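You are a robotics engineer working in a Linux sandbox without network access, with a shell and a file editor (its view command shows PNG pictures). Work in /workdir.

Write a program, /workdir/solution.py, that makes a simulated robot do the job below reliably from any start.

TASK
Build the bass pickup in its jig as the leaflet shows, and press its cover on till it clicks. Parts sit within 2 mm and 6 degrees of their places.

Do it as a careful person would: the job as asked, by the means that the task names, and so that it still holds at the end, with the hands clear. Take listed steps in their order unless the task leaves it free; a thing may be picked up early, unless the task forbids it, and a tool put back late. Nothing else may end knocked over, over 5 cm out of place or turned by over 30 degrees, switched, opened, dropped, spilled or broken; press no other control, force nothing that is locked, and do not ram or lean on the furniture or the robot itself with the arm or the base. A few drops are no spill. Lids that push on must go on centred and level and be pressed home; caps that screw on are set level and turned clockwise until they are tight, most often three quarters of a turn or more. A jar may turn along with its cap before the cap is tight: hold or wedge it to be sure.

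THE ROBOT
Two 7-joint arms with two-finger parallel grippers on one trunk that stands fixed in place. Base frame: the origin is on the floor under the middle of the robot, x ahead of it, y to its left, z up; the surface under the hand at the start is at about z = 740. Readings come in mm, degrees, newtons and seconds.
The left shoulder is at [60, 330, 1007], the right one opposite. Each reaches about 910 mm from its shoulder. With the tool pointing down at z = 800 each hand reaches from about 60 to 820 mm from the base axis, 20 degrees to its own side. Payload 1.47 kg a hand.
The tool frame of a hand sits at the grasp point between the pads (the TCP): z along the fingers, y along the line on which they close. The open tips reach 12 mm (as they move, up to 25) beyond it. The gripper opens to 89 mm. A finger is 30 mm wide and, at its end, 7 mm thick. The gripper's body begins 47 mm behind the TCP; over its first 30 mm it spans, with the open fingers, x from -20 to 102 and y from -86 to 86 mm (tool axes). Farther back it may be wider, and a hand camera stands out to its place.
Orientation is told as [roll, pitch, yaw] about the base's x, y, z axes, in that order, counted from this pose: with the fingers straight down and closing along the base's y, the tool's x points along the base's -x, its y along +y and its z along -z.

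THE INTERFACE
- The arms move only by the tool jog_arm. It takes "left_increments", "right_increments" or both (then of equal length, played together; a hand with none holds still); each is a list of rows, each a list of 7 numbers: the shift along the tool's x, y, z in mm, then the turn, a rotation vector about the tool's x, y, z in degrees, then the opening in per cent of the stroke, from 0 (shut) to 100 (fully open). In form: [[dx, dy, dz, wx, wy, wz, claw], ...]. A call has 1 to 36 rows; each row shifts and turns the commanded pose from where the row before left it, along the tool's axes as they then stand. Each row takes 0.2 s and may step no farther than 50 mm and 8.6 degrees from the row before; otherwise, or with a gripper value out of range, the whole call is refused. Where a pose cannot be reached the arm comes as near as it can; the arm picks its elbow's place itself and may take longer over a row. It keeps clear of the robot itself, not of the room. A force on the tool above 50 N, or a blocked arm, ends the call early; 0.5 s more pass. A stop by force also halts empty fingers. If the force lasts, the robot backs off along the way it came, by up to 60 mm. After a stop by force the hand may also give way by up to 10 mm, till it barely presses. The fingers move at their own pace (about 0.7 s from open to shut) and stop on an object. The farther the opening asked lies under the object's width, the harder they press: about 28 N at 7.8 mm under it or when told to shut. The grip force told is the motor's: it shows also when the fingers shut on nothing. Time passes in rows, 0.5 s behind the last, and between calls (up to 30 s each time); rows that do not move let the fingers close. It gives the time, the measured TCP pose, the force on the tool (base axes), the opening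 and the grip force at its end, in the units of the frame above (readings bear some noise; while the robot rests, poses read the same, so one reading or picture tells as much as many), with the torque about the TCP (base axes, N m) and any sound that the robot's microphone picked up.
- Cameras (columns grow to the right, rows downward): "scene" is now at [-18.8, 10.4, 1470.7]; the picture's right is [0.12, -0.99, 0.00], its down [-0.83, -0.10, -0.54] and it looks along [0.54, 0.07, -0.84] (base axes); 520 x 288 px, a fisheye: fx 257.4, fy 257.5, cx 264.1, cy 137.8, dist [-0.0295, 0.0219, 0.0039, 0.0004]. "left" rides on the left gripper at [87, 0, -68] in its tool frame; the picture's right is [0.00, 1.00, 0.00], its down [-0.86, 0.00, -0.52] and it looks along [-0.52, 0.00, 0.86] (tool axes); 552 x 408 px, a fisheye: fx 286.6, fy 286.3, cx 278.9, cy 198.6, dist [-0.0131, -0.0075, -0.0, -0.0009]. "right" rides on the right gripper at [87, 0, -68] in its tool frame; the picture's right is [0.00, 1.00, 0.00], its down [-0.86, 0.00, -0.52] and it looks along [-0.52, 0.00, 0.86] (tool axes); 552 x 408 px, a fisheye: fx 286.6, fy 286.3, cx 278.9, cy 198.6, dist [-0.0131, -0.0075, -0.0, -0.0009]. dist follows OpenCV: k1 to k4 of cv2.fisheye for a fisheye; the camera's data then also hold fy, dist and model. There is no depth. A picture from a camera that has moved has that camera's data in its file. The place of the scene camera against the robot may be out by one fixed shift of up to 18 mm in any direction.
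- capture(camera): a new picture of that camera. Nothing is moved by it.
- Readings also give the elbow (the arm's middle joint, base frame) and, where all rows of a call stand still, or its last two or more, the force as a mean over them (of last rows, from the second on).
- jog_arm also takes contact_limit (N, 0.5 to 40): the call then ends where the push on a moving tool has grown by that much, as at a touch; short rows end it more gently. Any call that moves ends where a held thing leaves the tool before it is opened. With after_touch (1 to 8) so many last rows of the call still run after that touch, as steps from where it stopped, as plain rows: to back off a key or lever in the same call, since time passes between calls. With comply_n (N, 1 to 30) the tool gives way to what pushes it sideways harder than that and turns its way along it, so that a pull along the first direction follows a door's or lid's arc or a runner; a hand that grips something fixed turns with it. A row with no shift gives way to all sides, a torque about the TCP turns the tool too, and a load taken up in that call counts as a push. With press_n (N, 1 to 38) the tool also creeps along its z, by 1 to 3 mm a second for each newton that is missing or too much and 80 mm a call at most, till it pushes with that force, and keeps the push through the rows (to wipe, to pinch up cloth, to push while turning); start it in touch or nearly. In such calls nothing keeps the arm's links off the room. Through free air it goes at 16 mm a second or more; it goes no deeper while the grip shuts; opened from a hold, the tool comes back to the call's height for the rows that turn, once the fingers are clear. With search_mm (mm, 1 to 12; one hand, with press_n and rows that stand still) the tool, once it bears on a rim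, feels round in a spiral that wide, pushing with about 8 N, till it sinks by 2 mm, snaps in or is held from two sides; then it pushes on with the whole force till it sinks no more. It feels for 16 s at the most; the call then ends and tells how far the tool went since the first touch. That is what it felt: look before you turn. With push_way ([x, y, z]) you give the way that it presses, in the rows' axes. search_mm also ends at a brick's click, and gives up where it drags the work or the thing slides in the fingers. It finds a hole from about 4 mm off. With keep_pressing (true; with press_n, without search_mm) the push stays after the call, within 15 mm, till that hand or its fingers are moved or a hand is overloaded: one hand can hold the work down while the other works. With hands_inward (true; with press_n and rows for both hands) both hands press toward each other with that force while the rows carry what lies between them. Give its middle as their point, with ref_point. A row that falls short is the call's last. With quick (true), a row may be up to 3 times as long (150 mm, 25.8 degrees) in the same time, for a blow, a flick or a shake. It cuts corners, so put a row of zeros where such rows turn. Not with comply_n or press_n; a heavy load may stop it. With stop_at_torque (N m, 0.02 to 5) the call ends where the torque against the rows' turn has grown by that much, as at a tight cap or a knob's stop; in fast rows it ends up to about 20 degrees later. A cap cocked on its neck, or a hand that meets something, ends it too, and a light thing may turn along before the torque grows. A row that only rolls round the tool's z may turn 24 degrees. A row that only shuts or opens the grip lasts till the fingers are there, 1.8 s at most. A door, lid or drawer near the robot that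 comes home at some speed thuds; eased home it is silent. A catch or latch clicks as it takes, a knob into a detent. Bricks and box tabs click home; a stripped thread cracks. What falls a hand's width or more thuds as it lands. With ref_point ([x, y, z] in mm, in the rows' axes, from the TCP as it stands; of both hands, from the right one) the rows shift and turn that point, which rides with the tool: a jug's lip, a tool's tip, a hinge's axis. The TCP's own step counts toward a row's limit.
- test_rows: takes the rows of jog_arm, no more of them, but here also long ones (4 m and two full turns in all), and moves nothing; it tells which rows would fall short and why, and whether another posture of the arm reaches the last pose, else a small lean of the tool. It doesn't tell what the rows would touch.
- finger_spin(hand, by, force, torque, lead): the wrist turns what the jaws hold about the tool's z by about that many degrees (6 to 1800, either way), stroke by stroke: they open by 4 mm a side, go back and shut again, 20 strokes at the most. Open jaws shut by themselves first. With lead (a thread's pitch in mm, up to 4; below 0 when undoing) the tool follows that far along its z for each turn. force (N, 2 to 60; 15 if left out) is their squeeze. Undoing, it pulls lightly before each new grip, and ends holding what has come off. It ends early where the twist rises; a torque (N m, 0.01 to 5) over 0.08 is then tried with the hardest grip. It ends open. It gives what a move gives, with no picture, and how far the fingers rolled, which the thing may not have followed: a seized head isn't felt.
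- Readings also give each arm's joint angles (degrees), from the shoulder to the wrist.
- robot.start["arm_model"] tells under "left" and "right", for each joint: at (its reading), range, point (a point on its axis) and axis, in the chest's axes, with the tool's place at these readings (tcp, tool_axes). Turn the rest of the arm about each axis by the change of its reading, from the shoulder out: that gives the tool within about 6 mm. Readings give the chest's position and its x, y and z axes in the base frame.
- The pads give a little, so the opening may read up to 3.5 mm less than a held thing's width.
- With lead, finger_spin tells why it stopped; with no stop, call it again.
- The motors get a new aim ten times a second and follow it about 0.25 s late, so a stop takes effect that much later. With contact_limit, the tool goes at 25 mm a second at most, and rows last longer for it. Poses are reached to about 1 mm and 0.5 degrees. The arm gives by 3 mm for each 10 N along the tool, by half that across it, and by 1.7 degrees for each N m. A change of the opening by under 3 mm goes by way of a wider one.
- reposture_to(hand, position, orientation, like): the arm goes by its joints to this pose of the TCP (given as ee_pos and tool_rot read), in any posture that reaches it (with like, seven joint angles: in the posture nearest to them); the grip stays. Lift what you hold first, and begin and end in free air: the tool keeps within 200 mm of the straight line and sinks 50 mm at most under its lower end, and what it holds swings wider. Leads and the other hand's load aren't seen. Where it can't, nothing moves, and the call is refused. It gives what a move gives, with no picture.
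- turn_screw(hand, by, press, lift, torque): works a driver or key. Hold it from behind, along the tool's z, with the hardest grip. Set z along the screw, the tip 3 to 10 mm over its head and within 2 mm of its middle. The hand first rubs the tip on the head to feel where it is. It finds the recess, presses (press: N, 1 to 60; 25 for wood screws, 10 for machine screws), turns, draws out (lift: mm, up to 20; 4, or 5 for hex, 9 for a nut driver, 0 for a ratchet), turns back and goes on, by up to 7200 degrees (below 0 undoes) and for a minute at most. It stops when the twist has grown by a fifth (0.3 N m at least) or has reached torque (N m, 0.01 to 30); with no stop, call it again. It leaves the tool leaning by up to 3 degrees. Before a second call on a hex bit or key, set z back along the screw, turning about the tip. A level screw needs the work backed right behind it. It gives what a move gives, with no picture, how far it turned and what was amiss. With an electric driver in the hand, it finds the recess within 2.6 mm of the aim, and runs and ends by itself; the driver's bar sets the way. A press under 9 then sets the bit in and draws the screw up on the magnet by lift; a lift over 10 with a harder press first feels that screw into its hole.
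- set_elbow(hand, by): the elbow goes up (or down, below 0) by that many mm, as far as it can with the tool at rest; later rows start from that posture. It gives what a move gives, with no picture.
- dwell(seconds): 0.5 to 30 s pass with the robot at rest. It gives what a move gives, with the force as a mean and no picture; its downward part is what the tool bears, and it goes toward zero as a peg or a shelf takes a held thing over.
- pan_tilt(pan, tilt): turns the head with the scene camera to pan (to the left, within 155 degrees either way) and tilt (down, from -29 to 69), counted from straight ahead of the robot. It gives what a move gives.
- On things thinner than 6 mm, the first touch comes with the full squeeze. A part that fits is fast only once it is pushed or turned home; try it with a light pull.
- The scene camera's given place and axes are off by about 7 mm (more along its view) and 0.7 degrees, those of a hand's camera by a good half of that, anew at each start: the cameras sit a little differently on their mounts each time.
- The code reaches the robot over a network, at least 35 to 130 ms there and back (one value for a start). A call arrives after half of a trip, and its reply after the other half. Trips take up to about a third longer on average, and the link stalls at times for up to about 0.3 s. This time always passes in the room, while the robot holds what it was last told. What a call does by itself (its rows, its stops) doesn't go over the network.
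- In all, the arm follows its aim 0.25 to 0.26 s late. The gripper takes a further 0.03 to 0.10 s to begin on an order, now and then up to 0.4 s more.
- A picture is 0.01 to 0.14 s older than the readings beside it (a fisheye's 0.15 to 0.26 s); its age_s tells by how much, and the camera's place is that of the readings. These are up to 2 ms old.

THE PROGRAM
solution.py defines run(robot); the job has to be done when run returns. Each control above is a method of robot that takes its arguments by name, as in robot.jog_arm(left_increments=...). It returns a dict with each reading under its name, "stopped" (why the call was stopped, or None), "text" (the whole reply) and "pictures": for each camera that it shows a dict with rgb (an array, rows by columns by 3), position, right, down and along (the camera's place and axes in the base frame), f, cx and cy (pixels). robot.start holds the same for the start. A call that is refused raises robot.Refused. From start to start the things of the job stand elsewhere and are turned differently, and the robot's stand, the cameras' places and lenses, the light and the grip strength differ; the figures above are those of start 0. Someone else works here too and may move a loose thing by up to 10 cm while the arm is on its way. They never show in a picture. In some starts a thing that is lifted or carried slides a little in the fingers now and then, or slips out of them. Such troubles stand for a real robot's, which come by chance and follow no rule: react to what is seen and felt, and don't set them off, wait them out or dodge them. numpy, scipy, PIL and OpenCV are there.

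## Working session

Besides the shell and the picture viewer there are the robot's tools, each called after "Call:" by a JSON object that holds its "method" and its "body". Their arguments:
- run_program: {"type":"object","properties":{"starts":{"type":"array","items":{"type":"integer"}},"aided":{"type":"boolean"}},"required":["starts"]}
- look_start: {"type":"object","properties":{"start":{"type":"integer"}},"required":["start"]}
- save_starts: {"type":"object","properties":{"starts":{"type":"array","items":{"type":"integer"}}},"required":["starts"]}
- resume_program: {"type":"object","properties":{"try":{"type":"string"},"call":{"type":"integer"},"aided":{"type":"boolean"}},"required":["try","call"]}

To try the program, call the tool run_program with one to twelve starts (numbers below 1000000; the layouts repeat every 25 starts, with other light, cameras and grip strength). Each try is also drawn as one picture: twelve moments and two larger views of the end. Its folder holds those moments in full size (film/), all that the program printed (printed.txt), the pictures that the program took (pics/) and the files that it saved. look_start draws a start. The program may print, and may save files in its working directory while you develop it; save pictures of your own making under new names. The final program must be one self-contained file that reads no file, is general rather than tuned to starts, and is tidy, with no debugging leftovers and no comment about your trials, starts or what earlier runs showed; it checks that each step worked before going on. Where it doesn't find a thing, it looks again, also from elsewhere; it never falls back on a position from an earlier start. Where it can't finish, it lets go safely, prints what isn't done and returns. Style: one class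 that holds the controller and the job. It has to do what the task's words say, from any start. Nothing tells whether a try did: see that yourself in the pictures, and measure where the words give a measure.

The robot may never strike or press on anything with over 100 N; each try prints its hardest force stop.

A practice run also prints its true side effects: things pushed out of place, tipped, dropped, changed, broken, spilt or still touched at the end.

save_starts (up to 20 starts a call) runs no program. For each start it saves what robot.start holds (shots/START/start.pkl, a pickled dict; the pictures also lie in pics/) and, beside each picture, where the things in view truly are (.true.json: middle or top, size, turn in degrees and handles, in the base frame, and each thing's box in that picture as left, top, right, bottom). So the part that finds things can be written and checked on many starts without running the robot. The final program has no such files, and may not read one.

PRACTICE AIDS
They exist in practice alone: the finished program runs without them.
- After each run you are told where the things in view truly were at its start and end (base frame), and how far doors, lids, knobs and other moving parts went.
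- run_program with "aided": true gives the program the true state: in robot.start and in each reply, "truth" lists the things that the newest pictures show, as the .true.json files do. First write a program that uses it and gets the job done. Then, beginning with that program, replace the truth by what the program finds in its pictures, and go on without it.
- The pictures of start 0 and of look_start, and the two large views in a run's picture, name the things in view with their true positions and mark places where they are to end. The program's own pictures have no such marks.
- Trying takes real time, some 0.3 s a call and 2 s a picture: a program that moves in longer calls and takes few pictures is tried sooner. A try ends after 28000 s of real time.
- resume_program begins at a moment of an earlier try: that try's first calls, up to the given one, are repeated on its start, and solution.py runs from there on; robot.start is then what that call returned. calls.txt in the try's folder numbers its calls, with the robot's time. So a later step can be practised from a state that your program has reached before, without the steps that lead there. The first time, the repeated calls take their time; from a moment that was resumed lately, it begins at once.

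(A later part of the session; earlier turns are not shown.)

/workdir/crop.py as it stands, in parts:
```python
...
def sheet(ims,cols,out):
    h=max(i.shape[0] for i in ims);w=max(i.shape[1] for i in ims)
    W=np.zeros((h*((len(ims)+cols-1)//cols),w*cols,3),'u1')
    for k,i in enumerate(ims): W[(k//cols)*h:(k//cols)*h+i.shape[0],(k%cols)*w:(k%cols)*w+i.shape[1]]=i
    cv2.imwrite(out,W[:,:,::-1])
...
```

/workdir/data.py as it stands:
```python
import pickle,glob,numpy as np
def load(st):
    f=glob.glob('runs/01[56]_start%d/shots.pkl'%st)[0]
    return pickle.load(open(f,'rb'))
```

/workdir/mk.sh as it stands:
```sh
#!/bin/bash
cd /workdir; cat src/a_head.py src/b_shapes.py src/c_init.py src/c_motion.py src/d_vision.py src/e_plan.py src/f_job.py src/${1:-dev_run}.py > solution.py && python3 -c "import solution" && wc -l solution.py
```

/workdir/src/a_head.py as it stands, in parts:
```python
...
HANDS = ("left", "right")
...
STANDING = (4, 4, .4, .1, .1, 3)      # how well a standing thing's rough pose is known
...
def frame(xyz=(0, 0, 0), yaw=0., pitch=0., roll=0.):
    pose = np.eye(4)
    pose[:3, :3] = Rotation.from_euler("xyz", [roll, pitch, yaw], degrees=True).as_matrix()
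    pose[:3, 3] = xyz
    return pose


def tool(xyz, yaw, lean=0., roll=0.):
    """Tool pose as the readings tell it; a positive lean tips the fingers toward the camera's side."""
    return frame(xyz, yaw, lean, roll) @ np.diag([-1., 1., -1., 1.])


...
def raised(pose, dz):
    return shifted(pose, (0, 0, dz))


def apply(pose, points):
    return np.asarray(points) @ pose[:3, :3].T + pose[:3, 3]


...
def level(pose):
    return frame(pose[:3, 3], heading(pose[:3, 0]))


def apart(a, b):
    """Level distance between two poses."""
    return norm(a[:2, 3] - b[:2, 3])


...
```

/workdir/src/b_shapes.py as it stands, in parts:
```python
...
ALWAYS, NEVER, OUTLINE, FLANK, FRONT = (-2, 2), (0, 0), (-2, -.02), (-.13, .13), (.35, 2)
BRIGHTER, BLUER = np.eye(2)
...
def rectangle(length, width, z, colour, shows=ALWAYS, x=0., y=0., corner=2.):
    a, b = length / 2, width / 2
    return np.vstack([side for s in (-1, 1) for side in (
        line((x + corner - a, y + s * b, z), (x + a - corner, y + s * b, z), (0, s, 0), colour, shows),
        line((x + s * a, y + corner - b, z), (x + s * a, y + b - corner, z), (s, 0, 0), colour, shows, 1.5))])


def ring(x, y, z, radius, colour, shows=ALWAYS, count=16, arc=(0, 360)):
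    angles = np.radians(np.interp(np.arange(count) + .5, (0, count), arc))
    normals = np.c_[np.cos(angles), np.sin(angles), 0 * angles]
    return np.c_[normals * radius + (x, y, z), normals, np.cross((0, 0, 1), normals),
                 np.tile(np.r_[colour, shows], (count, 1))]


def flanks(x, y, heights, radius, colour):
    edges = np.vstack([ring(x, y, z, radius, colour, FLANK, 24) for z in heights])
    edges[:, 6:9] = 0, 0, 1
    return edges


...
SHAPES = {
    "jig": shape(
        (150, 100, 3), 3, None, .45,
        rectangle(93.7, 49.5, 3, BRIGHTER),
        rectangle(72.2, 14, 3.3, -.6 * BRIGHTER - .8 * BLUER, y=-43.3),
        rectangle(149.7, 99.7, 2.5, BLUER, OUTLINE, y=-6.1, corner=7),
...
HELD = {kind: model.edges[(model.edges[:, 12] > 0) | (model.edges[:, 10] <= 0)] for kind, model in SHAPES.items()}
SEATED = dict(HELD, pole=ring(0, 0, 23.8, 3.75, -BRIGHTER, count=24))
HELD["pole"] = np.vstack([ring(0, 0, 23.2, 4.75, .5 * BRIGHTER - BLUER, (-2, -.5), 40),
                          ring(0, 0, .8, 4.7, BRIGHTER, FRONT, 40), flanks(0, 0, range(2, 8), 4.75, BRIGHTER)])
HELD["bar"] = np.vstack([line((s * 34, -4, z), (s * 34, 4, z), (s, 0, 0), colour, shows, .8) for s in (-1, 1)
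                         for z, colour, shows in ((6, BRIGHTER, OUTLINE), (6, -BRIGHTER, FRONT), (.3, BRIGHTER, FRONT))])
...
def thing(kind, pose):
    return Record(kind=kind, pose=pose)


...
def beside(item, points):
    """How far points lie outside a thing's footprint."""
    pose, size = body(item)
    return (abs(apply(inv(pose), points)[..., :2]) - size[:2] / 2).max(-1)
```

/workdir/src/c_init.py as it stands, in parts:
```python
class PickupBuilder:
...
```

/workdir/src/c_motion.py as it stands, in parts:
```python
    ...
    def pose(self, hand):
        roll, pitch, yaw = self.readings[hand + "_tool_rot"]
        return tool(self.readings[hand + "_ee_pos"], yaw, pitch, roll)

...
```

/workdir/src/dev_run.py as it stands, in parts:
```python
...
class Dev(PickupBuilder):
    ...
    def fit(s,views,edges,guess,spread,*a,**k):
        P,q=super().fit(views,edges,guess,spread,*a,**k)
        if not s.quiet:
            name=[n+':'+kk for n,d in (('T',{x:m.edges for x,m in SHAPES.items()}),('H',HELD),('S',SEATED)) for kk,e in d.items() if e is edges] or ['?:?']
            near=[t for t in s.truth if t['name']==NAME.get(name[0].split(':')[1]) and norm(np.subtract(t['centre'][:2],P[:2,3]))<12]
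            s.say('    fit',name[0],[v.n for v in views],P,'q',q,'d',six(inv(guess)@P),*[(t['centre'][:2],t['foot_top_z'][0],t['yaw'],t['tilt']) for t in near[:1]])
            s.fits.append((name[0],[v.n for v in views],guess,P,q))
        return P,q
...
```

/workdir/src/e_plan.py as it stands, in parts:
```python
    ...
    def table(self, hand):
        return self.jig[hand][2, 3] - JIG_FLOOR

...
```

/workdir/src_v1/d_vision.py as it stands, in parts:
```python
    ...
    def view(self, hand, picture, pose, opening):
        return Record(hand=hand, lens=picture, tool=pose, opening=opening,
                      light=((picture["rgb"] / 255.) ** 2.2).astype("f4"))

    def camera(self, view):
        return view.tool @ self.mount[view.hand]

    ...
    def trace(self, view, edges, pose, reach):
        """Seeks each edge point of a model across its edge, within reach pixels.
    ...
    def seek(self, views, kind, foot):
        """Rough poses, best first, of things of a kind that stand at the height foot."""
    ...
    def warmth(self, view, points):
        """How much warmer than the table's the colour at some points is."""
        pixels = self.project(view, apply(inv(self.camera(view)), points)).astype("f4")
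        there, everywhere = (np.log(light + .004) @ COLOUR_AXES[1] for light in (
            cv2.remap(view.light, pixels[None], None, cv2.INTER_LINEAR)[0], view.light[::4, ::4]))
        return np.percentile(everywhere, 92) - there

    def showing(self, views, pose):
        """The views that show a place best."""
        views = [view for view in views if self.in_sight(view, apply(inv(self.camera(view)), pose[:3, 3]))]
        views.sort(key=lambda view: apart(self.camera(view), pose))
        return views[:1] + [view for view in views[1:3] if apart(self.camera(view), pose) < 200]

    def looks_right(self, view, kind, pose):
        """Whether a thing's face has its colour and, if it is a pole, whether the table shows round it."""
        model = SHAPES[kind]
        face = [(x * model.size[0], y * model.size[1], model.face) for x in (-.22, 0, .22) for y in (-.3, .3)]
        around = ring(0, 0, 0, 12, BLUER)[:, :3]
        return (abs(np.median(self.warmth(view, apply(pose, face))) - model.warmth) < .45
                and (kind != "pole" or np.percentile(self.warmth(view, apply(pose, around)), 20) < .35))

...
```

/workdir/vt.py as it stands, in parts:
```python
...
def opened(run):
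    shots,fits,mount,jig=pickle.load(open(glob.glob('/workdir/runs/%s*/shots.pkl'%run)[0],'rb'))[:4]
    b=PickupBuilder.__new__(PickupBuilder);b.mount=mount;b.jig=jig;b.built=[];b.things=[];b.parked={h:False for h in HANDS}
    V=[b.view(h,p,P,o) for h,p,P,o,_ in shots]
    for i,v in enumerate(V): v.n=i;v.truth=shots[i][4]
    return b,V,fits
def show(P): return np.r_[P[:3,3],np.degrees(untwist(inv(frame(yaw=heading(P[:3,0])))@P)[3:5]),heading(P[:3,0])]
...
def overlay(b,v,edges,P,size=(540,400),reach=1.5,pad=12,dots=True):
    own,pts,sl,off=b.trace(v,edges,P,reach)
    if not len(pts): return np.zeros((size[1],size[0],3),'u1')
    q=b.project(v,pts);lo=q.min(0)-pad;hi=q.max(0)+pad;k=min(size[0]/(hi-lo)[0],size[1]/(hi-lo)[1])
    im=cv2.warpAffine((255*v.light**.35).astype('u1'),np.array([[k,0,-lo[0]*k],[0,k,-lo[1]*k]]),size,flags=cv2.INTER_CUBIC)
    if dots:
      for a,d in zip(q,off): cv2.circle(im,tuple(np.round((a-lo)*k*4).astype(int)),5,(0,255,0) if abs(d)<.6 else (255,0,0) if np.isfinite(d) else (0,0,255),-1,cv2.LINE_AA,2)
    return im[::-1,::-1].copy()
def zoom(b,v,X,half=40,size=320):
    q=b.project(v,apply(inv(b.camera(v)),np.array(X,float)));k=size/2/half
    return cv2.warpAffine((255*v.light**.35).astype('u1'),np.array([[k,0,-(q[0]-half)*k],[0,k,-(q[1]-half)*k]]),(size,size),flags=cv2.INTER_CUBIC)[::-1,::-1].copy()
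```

View /workdir/v/a.png

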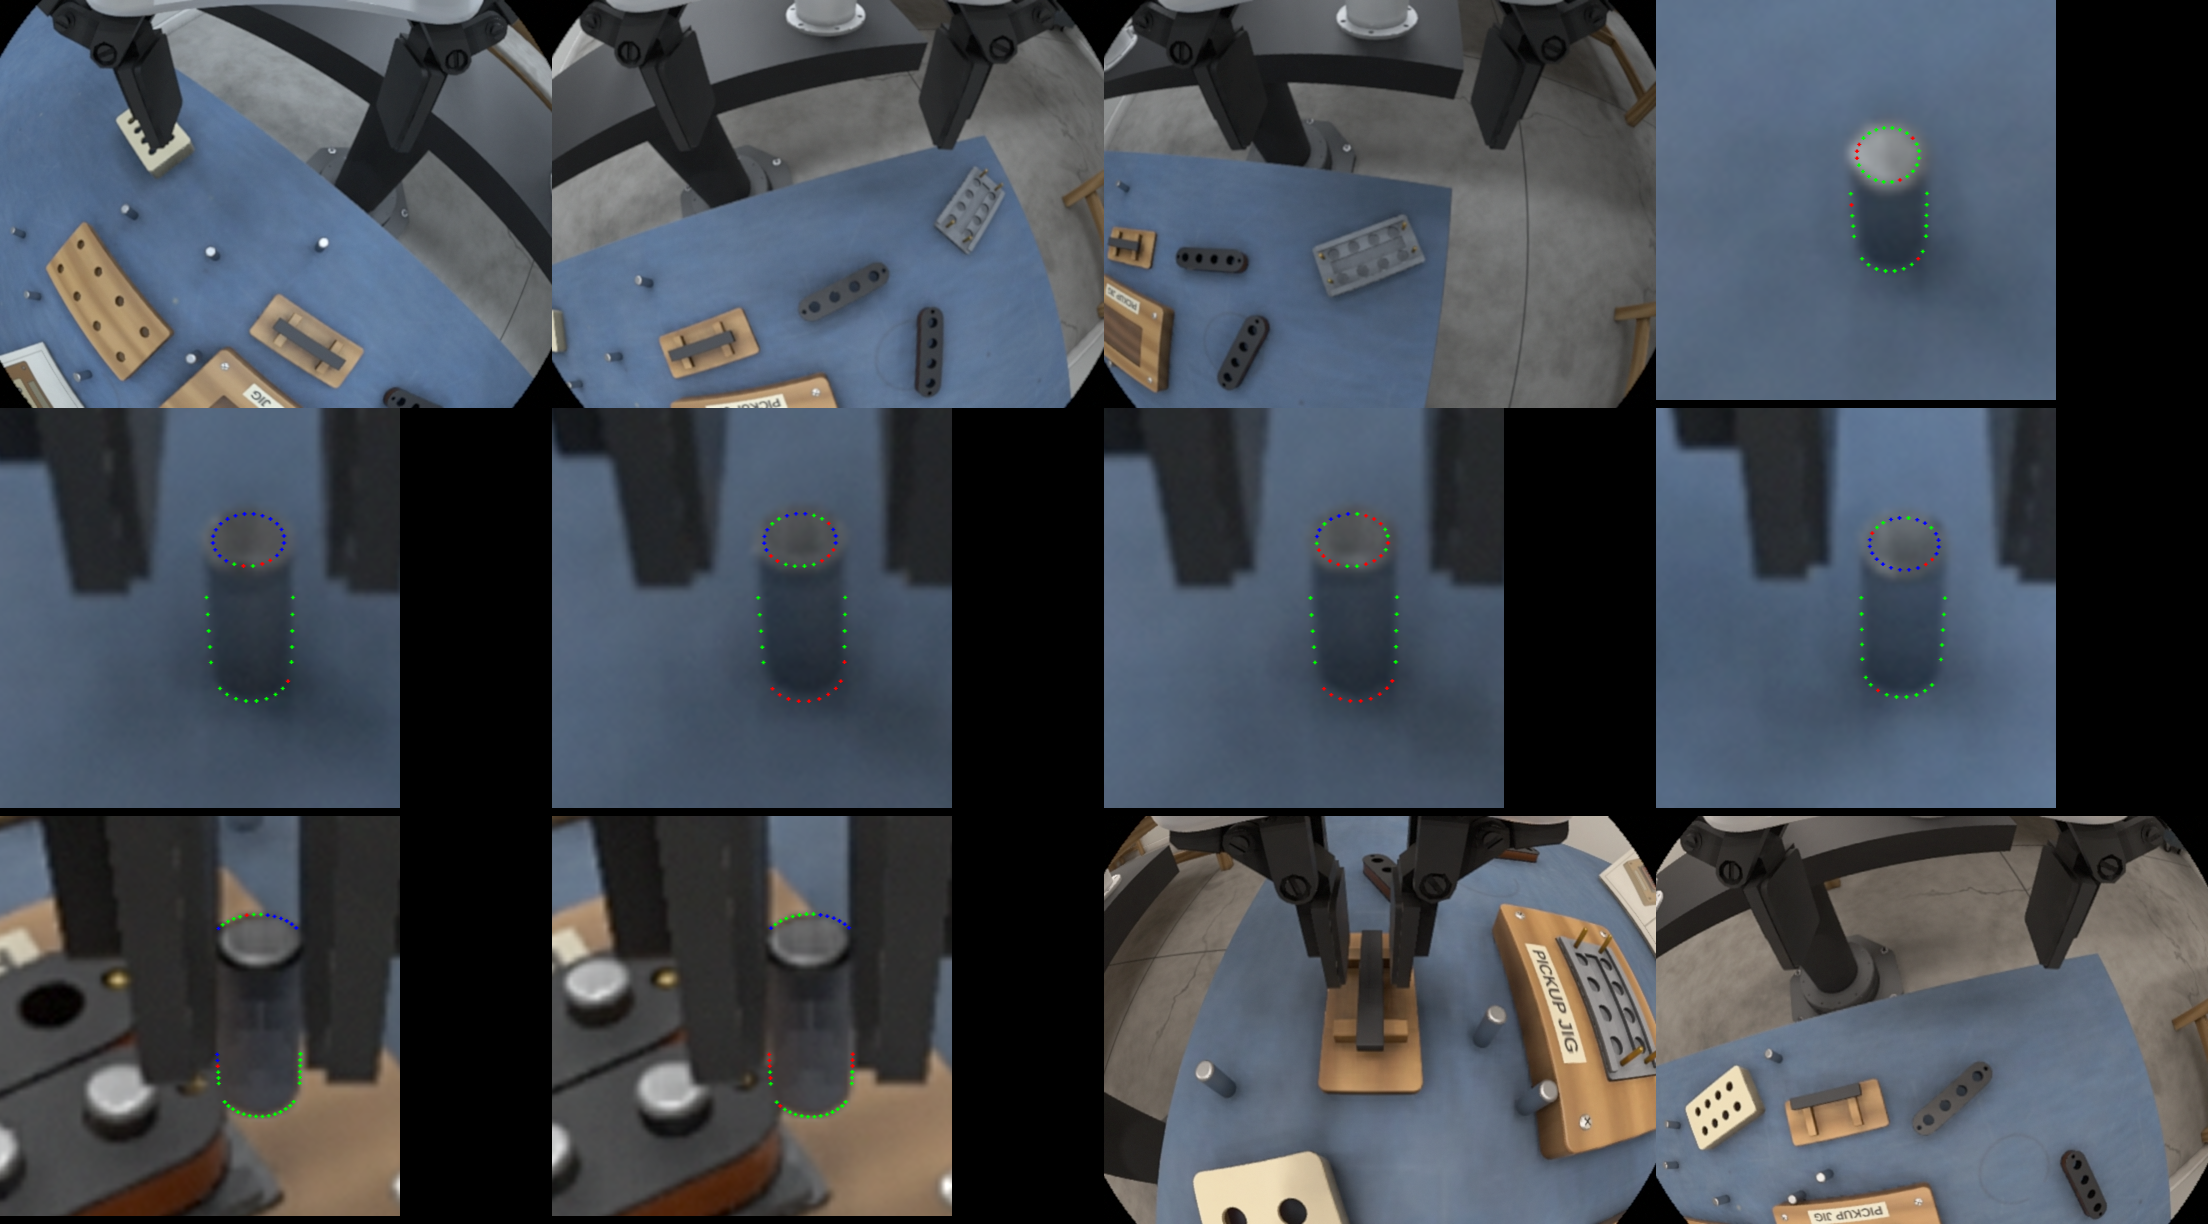

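```bash
cd /workdir; cat >> vt.py <<'E'
NAME=dict(holder='pole holder',cover='pickup cover',baseplate='pickup baseplate',rest='magnet rest',coil='wound coil',pole='pole piece',bar='ferrite bar',leaflet='leaflet')
def surveys(run):
    """the view lists of each survey of a run, with the merged truth"""
    b,V,F=opened(run);out=[];i=0
    issv=[abs(b.camera(v)[2,3]-b.jig['left'][2,3]-240)<5 for v in V]
    while i<len(V):
        if issv[i]:
            j=i
            while j<len(V) and j<i+8 and issv[j]: j+=1
            T=[]
            for v in V[i:j][::-1]:
                for t in v.truth:
                    if not any(u['name']==t['name'] and norm(np.subtract(u['centre'],t['centre']))<6 for u in T): T.append(t)
            if j-i>5: out.append((V[i:j],T))
            i=j
        else: i+=1
    return b,out
E
cat > t.py <<'E'
from vt import *
for run in ('020_start32','020_start34'):
  b,S=surveys(run)
  for SV,T in S[:3]:
    print(run,[v.n for v in SV])
    for kind in ('rest','coil','pole'):
        c=b.seek(SV,kind,740)
        for t in T:
            if t['name']!=NAME[kind] or t['foot_top_z'][0]>742: continue
            cc=[(i,P,s) for i,(P,s) in enumerate(c) if norm(P[:2,3]-t['centre'][:2])<6]
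            if not cc: print('  ',kind,t['centre'],'not in seek');continue
            i,P,s=cc[0]
            near=b.showing(SV,raised(P,SHAPES[kind].face))
            Q,m=b.fit(near,SHAPES[kind].edges,P,STANDING);ok=b.looks_right(near[0],kind,Q)
            if s*m<SHAPES[kind].least+.05 or not ok or i>12: print('  ',kind,t['centre'],'rank',i,'%.2f %.2f'%(s,m),[v.n for v in near],ok)
E
python3 t.py
```

```text
020_start32 [11, 12, 13, 14, 15, 16, 17, 18]
   rest [471.0, 85.0, 747.0] rank 0 0.96 0.62 [11, 15] True
   coil [536.0, 277.0, 746.0] rank 1 0.56 0.54 [15, 16, 18] True
   coil [456.0, 222.0, 746.0] rank 0 0.69 0.55 [15, 16, 18] True
   pole [469.0, -29.0, 752.0] rank 7 0.92 0.52 [11, 14, 12] True
020_start32 [24, 25, 26, 27, 28, 29, 30, 31]
   coil [536.0, 277.0, 746.0] rank 1 0.57 0.56 [24, 25, 27] True
   coil [456.0, 222.0, 746.0] rank 0 0.70 0.54 [24, 25, 27] True
   pole [469.0, -29.0, 752.0] rank 7 0.92 0.49 [28, 31, 29] True
020_start32 [32, 33, 34, 35, 36, 37, 38, 39]
   coil [456.0, 222.0, 746.0] rank 0 0.75 0.53 [36, 37, 39] True
   pole [469.0, -29.0, 752.0] rank 5 0.92 0.42 [32, 33, 35] True
020_start34 [11, 12, 13, 14, 15, 16, 17, 18]
020_start34 [21, 22, 23, 24, 25, 26, 27, 28]
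020_start34 [31, 32, 33, 34, 35, 36, 37, 38]
```

```bash
cd /workdir; cat > t.py <<'E'
from vt import *
b,S=surveys('020_start32');SV,T=S[0];ims=[]
D={v.n:v for v in SV}
for kind,c,ns in (('coil',(536,277),(15,16,18)),('coil',(456,222),(15,16,18)),('rest',(471,85),(11,15)),('pole',(469,-29),(11,14,12))):
    t=[t for t in T if norm(np.subtract(t['centre'][:2],c))<3 and t['name']==NAME[kind]][0]
    P=frame((*c,740),t['yaw'])
    Q,m=b.fit([D[n] for n in ns],SHAPES[kind].edges,P,STANDING)
    for n in ns:
        q,mm=b.fit([D[n]],SHAPES[kind].edges,P,STANDING)
        print(kind,c,n,show(q),mm)
        ims.append(overlay(b,D[n],SHAPES[kind].edges,Q,size=(380,300)))
sheet(ims,4,'v/a.png');print(show(b.jig['left']),show(b.jig['right']))
E
python3 t.py
```

```text
coil (536, 277) 15 [536.65 276.45 739.94   0.    -0.   160.15] 0.9752066115702479
coil (536, 277) 16 [535.19 276.01 739.93  -0.    -0.01 160.29] 0.9666666666666667
coil (536, 277) 18 [536.18 278.47 740.16  -0.    -0.02 160.23] 0.9663865546218487
coil (456, 222) 15 [455.81 221.59 740.18   0.    -0.    99.22] 0.8269230769230769
coil (456, 222) 16 [454.28 221.2  739.99   0.    -0.01  99.22] 0.9661016949152542
coil (456, 222) 18 [454.8  223.45 740.1    0.    -0.    99.37] 0.9833333333333333
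rest (471, 85) 11 [470.68  85.81 739.84  -0.     0.   -83.23] 1.0
rest (471, 85) 15 [469.58  84.25 739.79   0.     0.   -83.48] 1.0
pole (469, -29) 11 [468.84 -28.66 739.98  -0.    -0.01   3.9 ] 0.9523809523809523
pole (469, -29) 14 [470.15 -29.21 739.98   0.    -0.01   3.95] 1.0
pole (469, -29) 12 [467.53 -27.98 740.01  -0.    -0.     3.95] 1.0
[575.09 109.9  758.66   0.04   0.07 -90.47] [575.08 109.75 759.45   0.05   0.01 -90.4 ]
```

View /workdir/v/a.png

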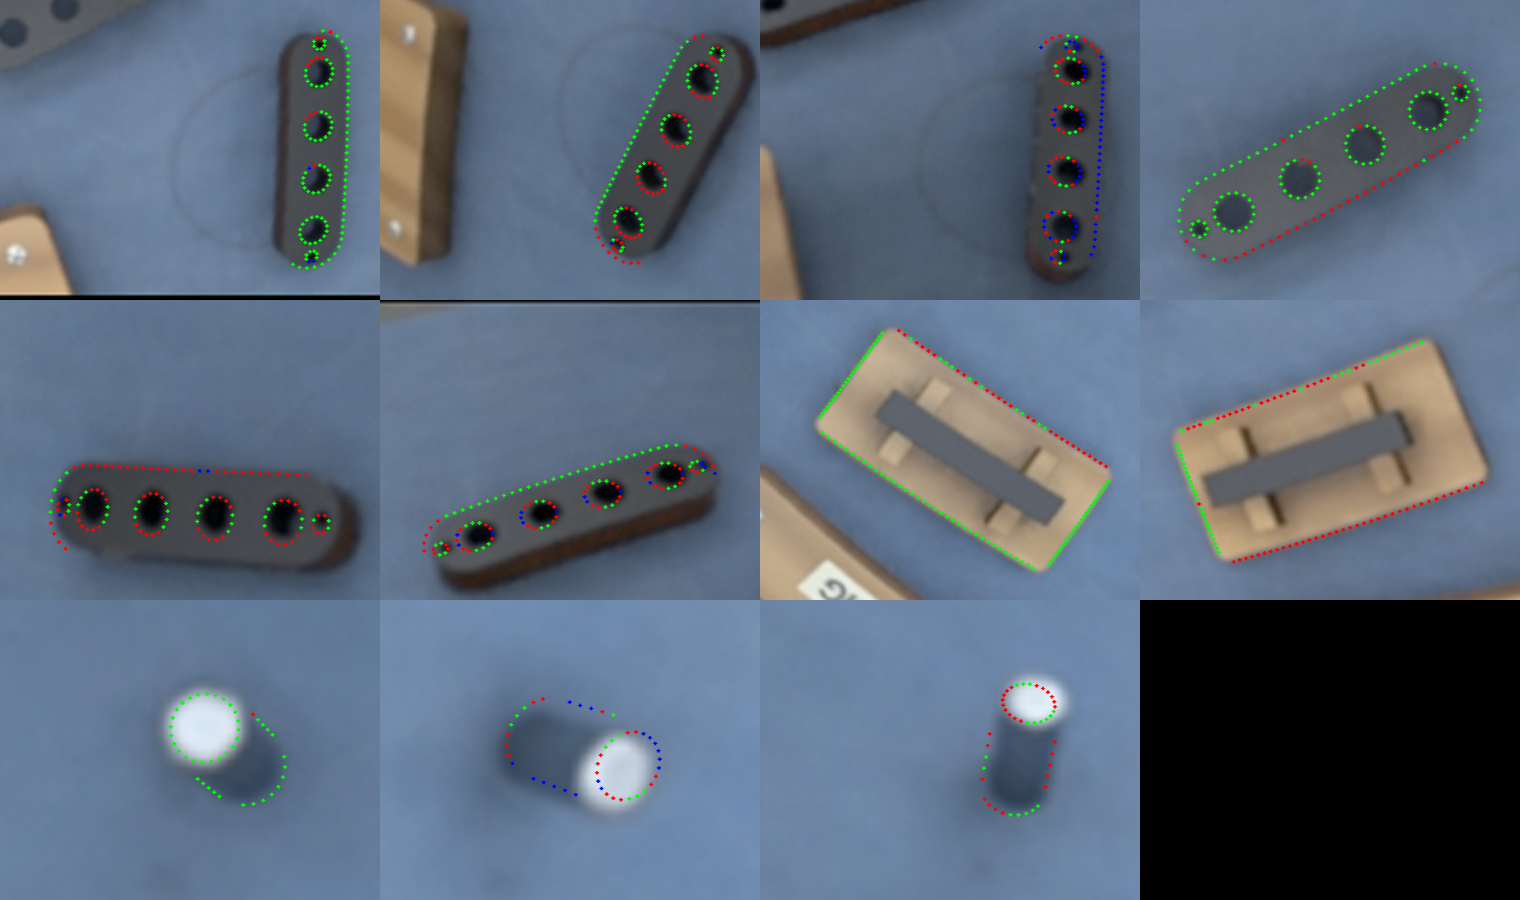

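```bash
cd /workdir; cat > t.py <<'E'
from vt import *
low=np.vstack([flanks(0,0,range(3,18,3),4.8,BRIGHTER),ring(0,0,.8,4.7,BRIGHTER,FRONT,24)])
var={'old':SHAPES['pole'].edges,
 'c4.4':np.vstack([ring(0,0,23.5,4.4,BLUER,count=24),low]),
 'c4.7':np.vstack([ring(0,0,23.5,4.7,BLUER,count=24),low]),
 'c5':np.vstack([ring(0,0,23.5,5,BLUER,count=24),low]),
 'mix4.3':np.vstack([ring(0,0,23.6,4.3,BLUER-.3*BRIGHTER,count=24),low]),
}
R={k:{'near':[],'mid':[],'far':[]} for k in var};res=[]
for run in ('019','020_start25','020_start32','020_start34'):
    b,V,F=opened(run)
    for v in V[11:]:
        for t in v.truth:
            if t['name']!='pole piece' or t['foot_top_z'][0]>741 or t['tilt']>2: continue
            P=frame((*t['centre'][:2],b.table(v.hand)));C=b.camera(v);d=norm(C[:3,3]-P[:3,3])
            if apart(C,P)>150 or not b.showing([v],P) or not b.showing([v],raised(P,24)): continue
            cls='near' if d<185 and v.opening<30 else 'mid' if v.tool[2,3]<857 else 'far'
            if cls=='near' and apart(v.tool,P)>15: continue
            for k,e in var.items():
                Q,m=b.fit([v],e,P@frame((1,-1,0)),STANDING)
                dd=(inv(level(v.tool))@np.r_[Q[:3,3]-P[:3,3],0])[:2]
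                R[k][cls].append((m,*dd))
                if k=='c4.7': res.append((b,v,Q,cls))
for k in var:
    for c,a in R[k].items():
        a=np.array(a);print(k,c,len(a),'match min/5%/med',np.percentile(a[:,0],(0,5,50)),'d mean',a[:,1:].mean(0),'sd',a[:,1:].std(0))
for c in('near','mid','far'):
    o=[]
    for b,v,Q,cls in res:
        if cls==c:
            own,pts,sl,off=b.trace(v,ring(0,0,23.5,4.7,BLUER,count=24),Q,2.5)
            n=np.c_[own[:,:2]/4.7,0*own[:,0]];o.append(np.nanmedian(off/((sl@(inv(b.camera(v))@Q)[:3,:3])*n).sum(1)))
    print(c,np.nanpercentile(o,(10,50,90)))
E
python3 t.py 2>&1 | grep -v Warn
```

```text
old near 21 match min/5%/med [0.37 0.47 0.81] d mean [ 0.11 -0.05] sd [0.45 0.29]
old mid 140 match min/5%/med [0.33 0.53 0.91] d mean [ 0.25 -0.02] sd [0.48 0.45]
old far 280 match min/5%/med [0.5  0.7  0.95] d mean [-0.17  0.18] sd [0.43 0.44]
c4.4 near 21 match min/5%/med [0.7  0.71 0.79] d mean [ 0.09 -0.09] sd [0.35 0.29]
c4.4 mid 140 match min/5%/med [0.23 0.38 0.65] d mean [0.26 0.02] sd [0.49 0.65]
c4.4 far 280 match min/5%/med [0.25 0.3  0.49] d mean [-0.09  0.09] sd [0.63 0.55]
c4.7 near 21 match min/5%/med [0.51 0.56 0.76] d mean [ 0.07 -0.06] sd [0.32 0.29]
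c4.7 mid 140 match min/5%/med [0.17 0.33 0.51] d mean [0.29 0.02] sd [0.57 0.66]
c4.7 far 280 match min/5%/med [0.21 0.28 0.44] d mean [-0.1   0.07] sd [0.76 0.62]
c5 near 21 match min/5%/med [0.44 0.44 0.6 ] d mean [ 0.07 -0.05] sd [0.34 0.3 ]
c5 mid 140 match min/5%/med [0.17 0.26 0.45] d mean [0.3  0.05] sd [0.61 0.78]
c5 far 280 match min/5%/med [0.12 0.27 0.42] d mean [-0.09  0.02] sd [0.85 0.81]
mix4.3 near 21 match min/5%/med [0.51 0.56 0.67] d mean [ 0.14 -0.1 ] sd [0.35 0.28]
mix4.3 mid 140 match min/5%/med [0.21 0.43 0.63] d mean [ 0.25 -0.01] sd [0.48 0.45]
mix4.3 far 280 match min/5%/med [0.25 0.33 0.53] d mean [-0.1   0.11] sd [0.53 0.51]
near [-0.46 -0.2  -0.03]
mid [-1.05 -0.72 -0.14]
far [-1.38 -1.08 -0.47]
```

```bash
cd /workdir; cat > t.py <<'E'
from vt import *
ims=[]
for run in ('019','020_start25','020_start32'):
    b,V,F=opened(run);seen=set()
    for f in F:
        if f[0]=='H:pole' and f[1][0] not in seen:
            seen.add(f[1][0]);v=V[f[1][0]]
            ims.append(zoom(b,v,apply(f[2],(0,0,12)),38,300));print(run,v.n,'%.2f'%f[4],end='; ')
sheet(ims,6,'v/a.png')
E
python3 t.py
```

```text
019 37 0.78; 019 41 0.90; 019 45 0.88; 019 49 0.85; 019 53 0.90; 019 57 0.83; 019 61 0.80; 019 65 0.80; 020_start25 54 0.85; 020_start25 58 0.75; 020_start25 62 0.75; 020_start25 66 0.72; 020_start25 78 0.75; 020_start25 82 0.82; 020_start25 86 0.62; 020_start25 98 0.93; 020_start32 64 0.68; 020_start32 65 0.83; 
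```

View /workdir/v/a.png

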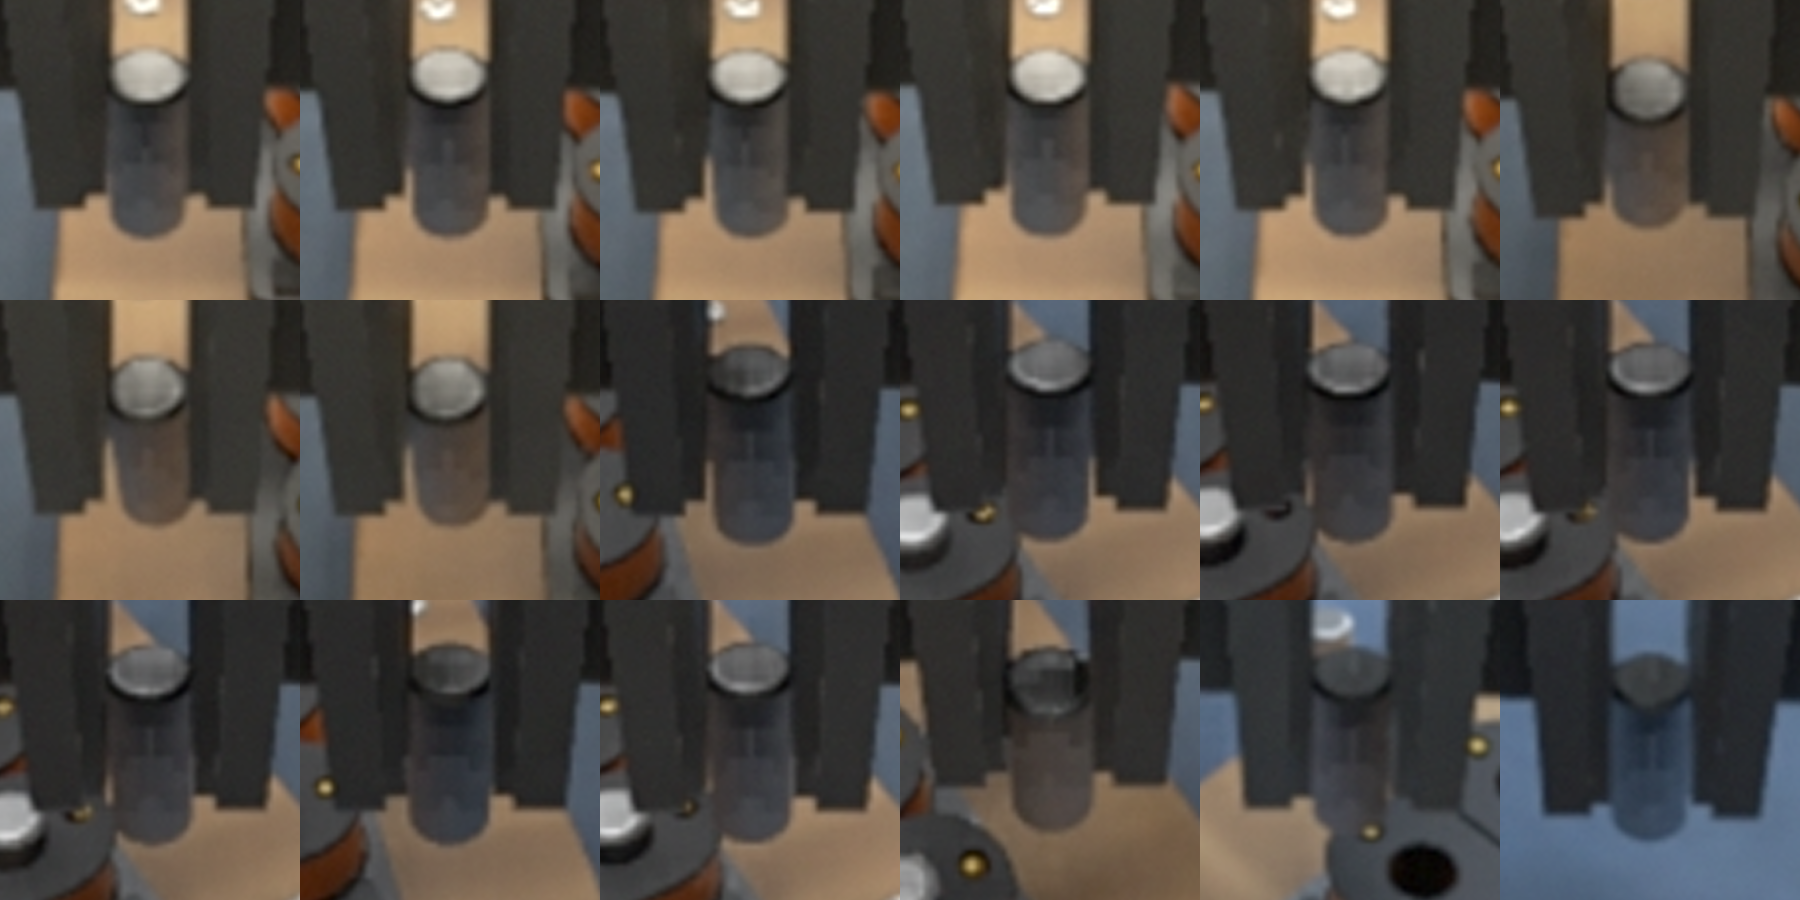

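```bash
cd /workdir; python3 - <<'E'
def sub(p,a,b):
    s=open(p).read();assert a in s,(p,a);open(p,'w').write(s.replace(a,b))
p='src/b_shapes.py'
sub(p,'''HELD["pole"] = np.vstack([ring(0, 0, 23.2, 4.75, .5 * BRIGHTER - BLUER, (-2, -.5), 40),
                          ring(0, 0, .8, 4.7, BRIGHTER, FRONT, 40), flanks(0, 0, range(2, 8), 4.75, BRIGHTER)])
''','''HELD["pole"] = np.vstack([ring(0, 0, 24, 4.1, -BRIGHTER, FRONT, 40), ring(0, 0, .8, 4.7, BRIGHTER, FRONT, 40),
                          flanks(0, 0, range(2, 5), 4.75, BRIGHTER)])
''')
sub(p,'''HELD["bar"] =''','''# Under the hand a pole's top mirrors the dark gripper.
SHADED = {"pole": np.vstack([ring(0, 0, 23.5, 4.4, BLUER, count=24), SHAPES["pole"].edges[24:]])}
HELD["bar"] =''')
E
cat > t.py <<'E'
from vt import *
for r in (3.8,4.1,4.4):
  e=np.vstack([ring(0, 0, 24, r, -BRIGHTER, FRONT, 40), ring(0, 0, .8, 4.7, BRIGHTER, FRONT, 40),flanks(0, 0, range(2, 5), 4.75, BRIGHTER)]);R=[]
  for run in ('019','020_start25','020_start32'):
    b,V,F=opened(run);seen=set()
    for f in F:
        if f[0]=='H:pole' and f[1][0] not in seen:
            seen.add(f[1][0]);v=V[f[1][0]]
            P,q=b.fit([v],e,f[2],(1.5,.3,.8,1,3,.5));R.append([q,*show(inv(f[2])@P)[:5]])
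  R=np.array(R);print(r,R[:,0],'\n',R.mean(0),R.std(0))
E
python3 t.py
cat > fd.py <<'E'
from vt import *
import data
def old(s):
    S,st,T=data.load(s)
    b=PickupBuilder.__new__(PickupBuilder);b.mount={}
    for h,(p,pos,r) in st.items():
        C=np.eye(4);u,_,vt=np.linalg.svd(np.c_[p['right'],p['down'],p['along']]);C[:3,:3]=u@vt;C[:3,3]=p['position']
        b.mount[h]=inv(tool(pos,r[2],r[1],r[0]))@C
    V=[b.view(h,p,P,o) for n,h,p,P,o,_ in S]
    for i,v in enumerate(V): v.n=i
    P=frame(np.array(T['pole holder'][0]['centre'])+[-10,190,12],-90);b.jig={}
    for h in HANDS:
        b.jig[h],q=b.fit([v for v in V if v.hand==h and apart(b.camera(v),P)<230],SHAPES['jig'].edges,P,(10,10,3,.05,.05,3),(16,12,8,5,3,2,1.5,1.5),True)
    return b,V[:10],[dict(t,name=k) for k,v in T.items() for t in v]
def sets(olds=range(25,37),runs=(),n=1):
    for s in olds: yield ('old%d'%s,*old(s))
    for r in runs:
        b,S=surveys(r)
        for SV,T in S[:n]: yield (r,b,SV,T)
E
cat > t.py <<'E'
from fd import *
R={k:([],[]) for k in('holder','cover','baseplate','rest','coil','pole','bar')}
for name,b,SV,T in sets(runs=('019','020_start25','020_start32','020_start34')):
    tb=b.table('left');jig=thing('jig',b.jig['left'])
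    for kind in R:
        M=SHAPES[kind];tt=[t for t in T if t['name']==NAME[kind]];foot=tb+14*(kind=='bar')
        others=[jig]+[thing(k,frame((*t['centre'][:2],740),t['yaw'])) for k in list(R)[:list(R).index(kind)] for t in T if t['name']==NAME[k] and not(kind=='bar' and k=='rest')]
        c=[(P,s) for P,s in b.seek(SV,kind,foot) if all(beside(o,P[:3,3])>2 for o in others)];got=[];k=0
        for P,s in c:
            if any(beside(o,P[:3,3])<2 for o in got): continue
            k+=1
            if k>len(tt)+6: break
            near=b.showing(SV,raised(P,M.face))[:2]
            if not near: continue
            m,Q,v=max(((m,Q,v) for v in near for Q,m in [b.fit([v],M.edges,P,STANDING)]),key=lambda a:a[0])
            true=any(norm(Q[:2,3]-t['centre'][:2])<4 for t in tt)
            face=[(x*M.size[0],y*M.size[1],M.face) for x in(-.22,0,.22) for y in(-.3,.3)]
            w=np.median(b.warmth(v,apply(Q,face)))
            ar=b.warmth(v,apply(Q,rectangle(M.size[0]+14,M.size[1]+14,0,BLUER)[:,:3]))
            R[kind][true].append((s,m,w,(ar<.35).mean(),name,*(Q[:2,3]-jig.pose[:2,3])))
            if true: got.append(thing(kind,Q))
        if len(got)<len(tt): print(name,kind,'missed',len(tt)-len(got))
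pickle.dump(R,open('/tmp/R.pkl','wb'))
for k,(f,t) in R.items():
    a=np.array([x[:4] for x in t]);print(k,len(t),'true min',a.min(0),'max',a.max(0),'min prod',(a[:,0]*a[:,1]).min())
    for x in sorted(f,key=lambda x:-x[0]*x[1])[:6]: print('      false',np.array(x[:4]),x[4],np.round(x[5:]))
E
time python3 t.py
```

```text
3.8 [0.94 0.97 0.92 0.94 0.97 0.89 0.89 0.92 1.   1.   0.97 0.97 0.97 1.   0.94 0.97 0.81 0.86] 
 [ 0.94  0.23 -0.05  0.03 -0.07 -0.05] [0.05 0.22 0.19 0.06 0.44 1.04]
4.1 [0.89 0.92 0.89 0.89 0.89 0.81 0.78 0.81 0.94 1.   0.89 0.97 0.91 0.97 0.89 0.91 0.81 0.86] 
 [ 0.89  0.17 -0.05  0.05 -0.12  0.74] [0.06 0.22 0.19 0.06 0.34 0.98]
4.4 [0.86 0.89 0.83 0.86 0.86 0.75 0.72 0.78 0.89 0.94 0.88 0.91 0.88 0.91 0.81 0.85 0.69 0.86] 
 [ 0.84  0.11 -0.05  0.07 -0.14  1.48] [0.07 0.23 0.2  0.06 0.24 0.94]
holder 16 true min [0.94 0.85 2.   0.48] max [0.98 1.   2.22 0.95] min prod 0.8165770979488597
      false [0.44 0.78 0.93 0.45] old31 [-68.  40.]
      false [0.39 0.87 0.91 0.38] 020_start25 [-79.  42.]
      false [0.43 0.78 0.15 0.45] old34 [-155.  -98.]
      false [0.39 0.78 0.14 0.54] old25 [-119. -249.]
      false [0.4  0.71 0.43 0.47] old30 [-105.  -29.]
      false [0.4  0.68 1.16 0.42] 020_start34 [-79.   2.]
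cover 16 true min [0.96 1.   1.15 0.46] max [0.98 1.   1.43 1.  ] min prod 0.9617518782615662
      false [0.3  0.46 0.9  0.27] old25 [ -87. -242.]
      false [0.33 0.41 0.93 0.24] 019 [-215.  -92.]
      false [0.28 0.43 0.58 0.53] old27 [-200. -186.]
      false [0.44 0.26 0.5  0.68] 020_start32 [-92. -22.]
      false [0.39 0.29 0.74 0.8 ] old34 [84. 88.]
      false [0.34 0.33 1.41 0.77] old27 [-106.    8.]
baseplate 16 true min [0.71 0.89 0.73 0.84] max [0.82 0.96 0.78 1.  ] min prod 0.6337173549752486
      false [0.47 0.41 0.48 1.  ] old35 [ 36. 287.]
      false [0.49 0.38 2.08 1.  ] old30 [-159.  -27.]
      false [0.52 0.35 2.22 0.57] old25 [-131.   44.]
      false [0.51 0.34 2.1  1.  ] 019 [-157.   27.]
      false [0.49 0.35 2.21 1.  ] old32 [-103.  -21.]
      false [0.51 0.33 2.18 1.  ] old35 [-146.  -40.]
rest 16 true min [0.96 1.   1.95 1.  ] max [0.98 1.   2.16 1.  ] min prod 0.9578555226325989
      false [0.47 0.92 1.54 0.02] old27 [214. 100.]
      false [0.52 0.71 2.02 0.  ] 020_start34 [ 224. -143.]
      false [0.38 0.97 1.06 0.47] old28 [205. 207.]
      false [0.46 0.77 1.28 0.48] 020_start32 [-77. -49.]
      false [0.63 0.52 1.3  0.37] 020_start32 [ 141. -172.]
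      false [0.46 0.69 0.14 0.58] old34 [-108.  -19.]
coil 32 true min [0.55 0.89 0.81 0.57] max [0.76 1.   0.9  1.  ] min prod 0.5490161746740342
      false [0.42 0.49 0.57 0.61] old32 [ 51. -33.]
      false [0.38 0.53 0.54 0.59] 020_start25 [ 158. -120.]
      false [0.36 0.55 0.76 0.58] old28 [ 160. -144.]
      false [0.35 0.55 0.55 0.58] old28 [ 160. -125.]
      false [0.37 0.52 0.53 0.58] 019 [ 196. -226.]
      false [0.38 0.5  0.88 0.6 ] old27 [ 51. -30.]
pole 128 true min [0.91 0.7  0.68 0.31] max [0.97 1.   0.99 1.  ] min prod 0.6663636828577796
      false [0.86 0.63 1.02 0.  ] 020_start32 [-252. -268.]
      false [0.86 0.6  0.63 0.62] old27 [ 150. -641.]
      false [0.85 0.59 0.6  0.52] old25 [  69. -641.]
      false [0.72 0.68 0.86 0.  ] 020_start25 [-278. -256.]
      false [0.74 0.65 0.83 0.  ] old31 [-263. -230.]
      false [0.78 0.6  0.82 0.92] old30 [ 139. -619.]
bar 16 true min [0.63 0.93 0.82 0.  ] max [0.87 1.   0.97 0.  ] min prod 0.6279848217964172
      false [0.73 0.93 0.72 0.53] old32 [-115. -293.]
      false [0.74 0.9  0.64 0.44] old32 [-117. -309.]
      false [0.71 0.93 0.63 0.54] 020_start25 [48. 26.]
      false [0.8  0.81 2.19 0.  ] 019 [230. -97.]
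      false [0.77 0.83 0.67 0.47] 020_start32 [48. 21.]
      false [0.74 0.86 0.63 0.55] 019 [49. 35.]
real	3m32.117s
user	3m32.621s
sys	0m3.834s
```

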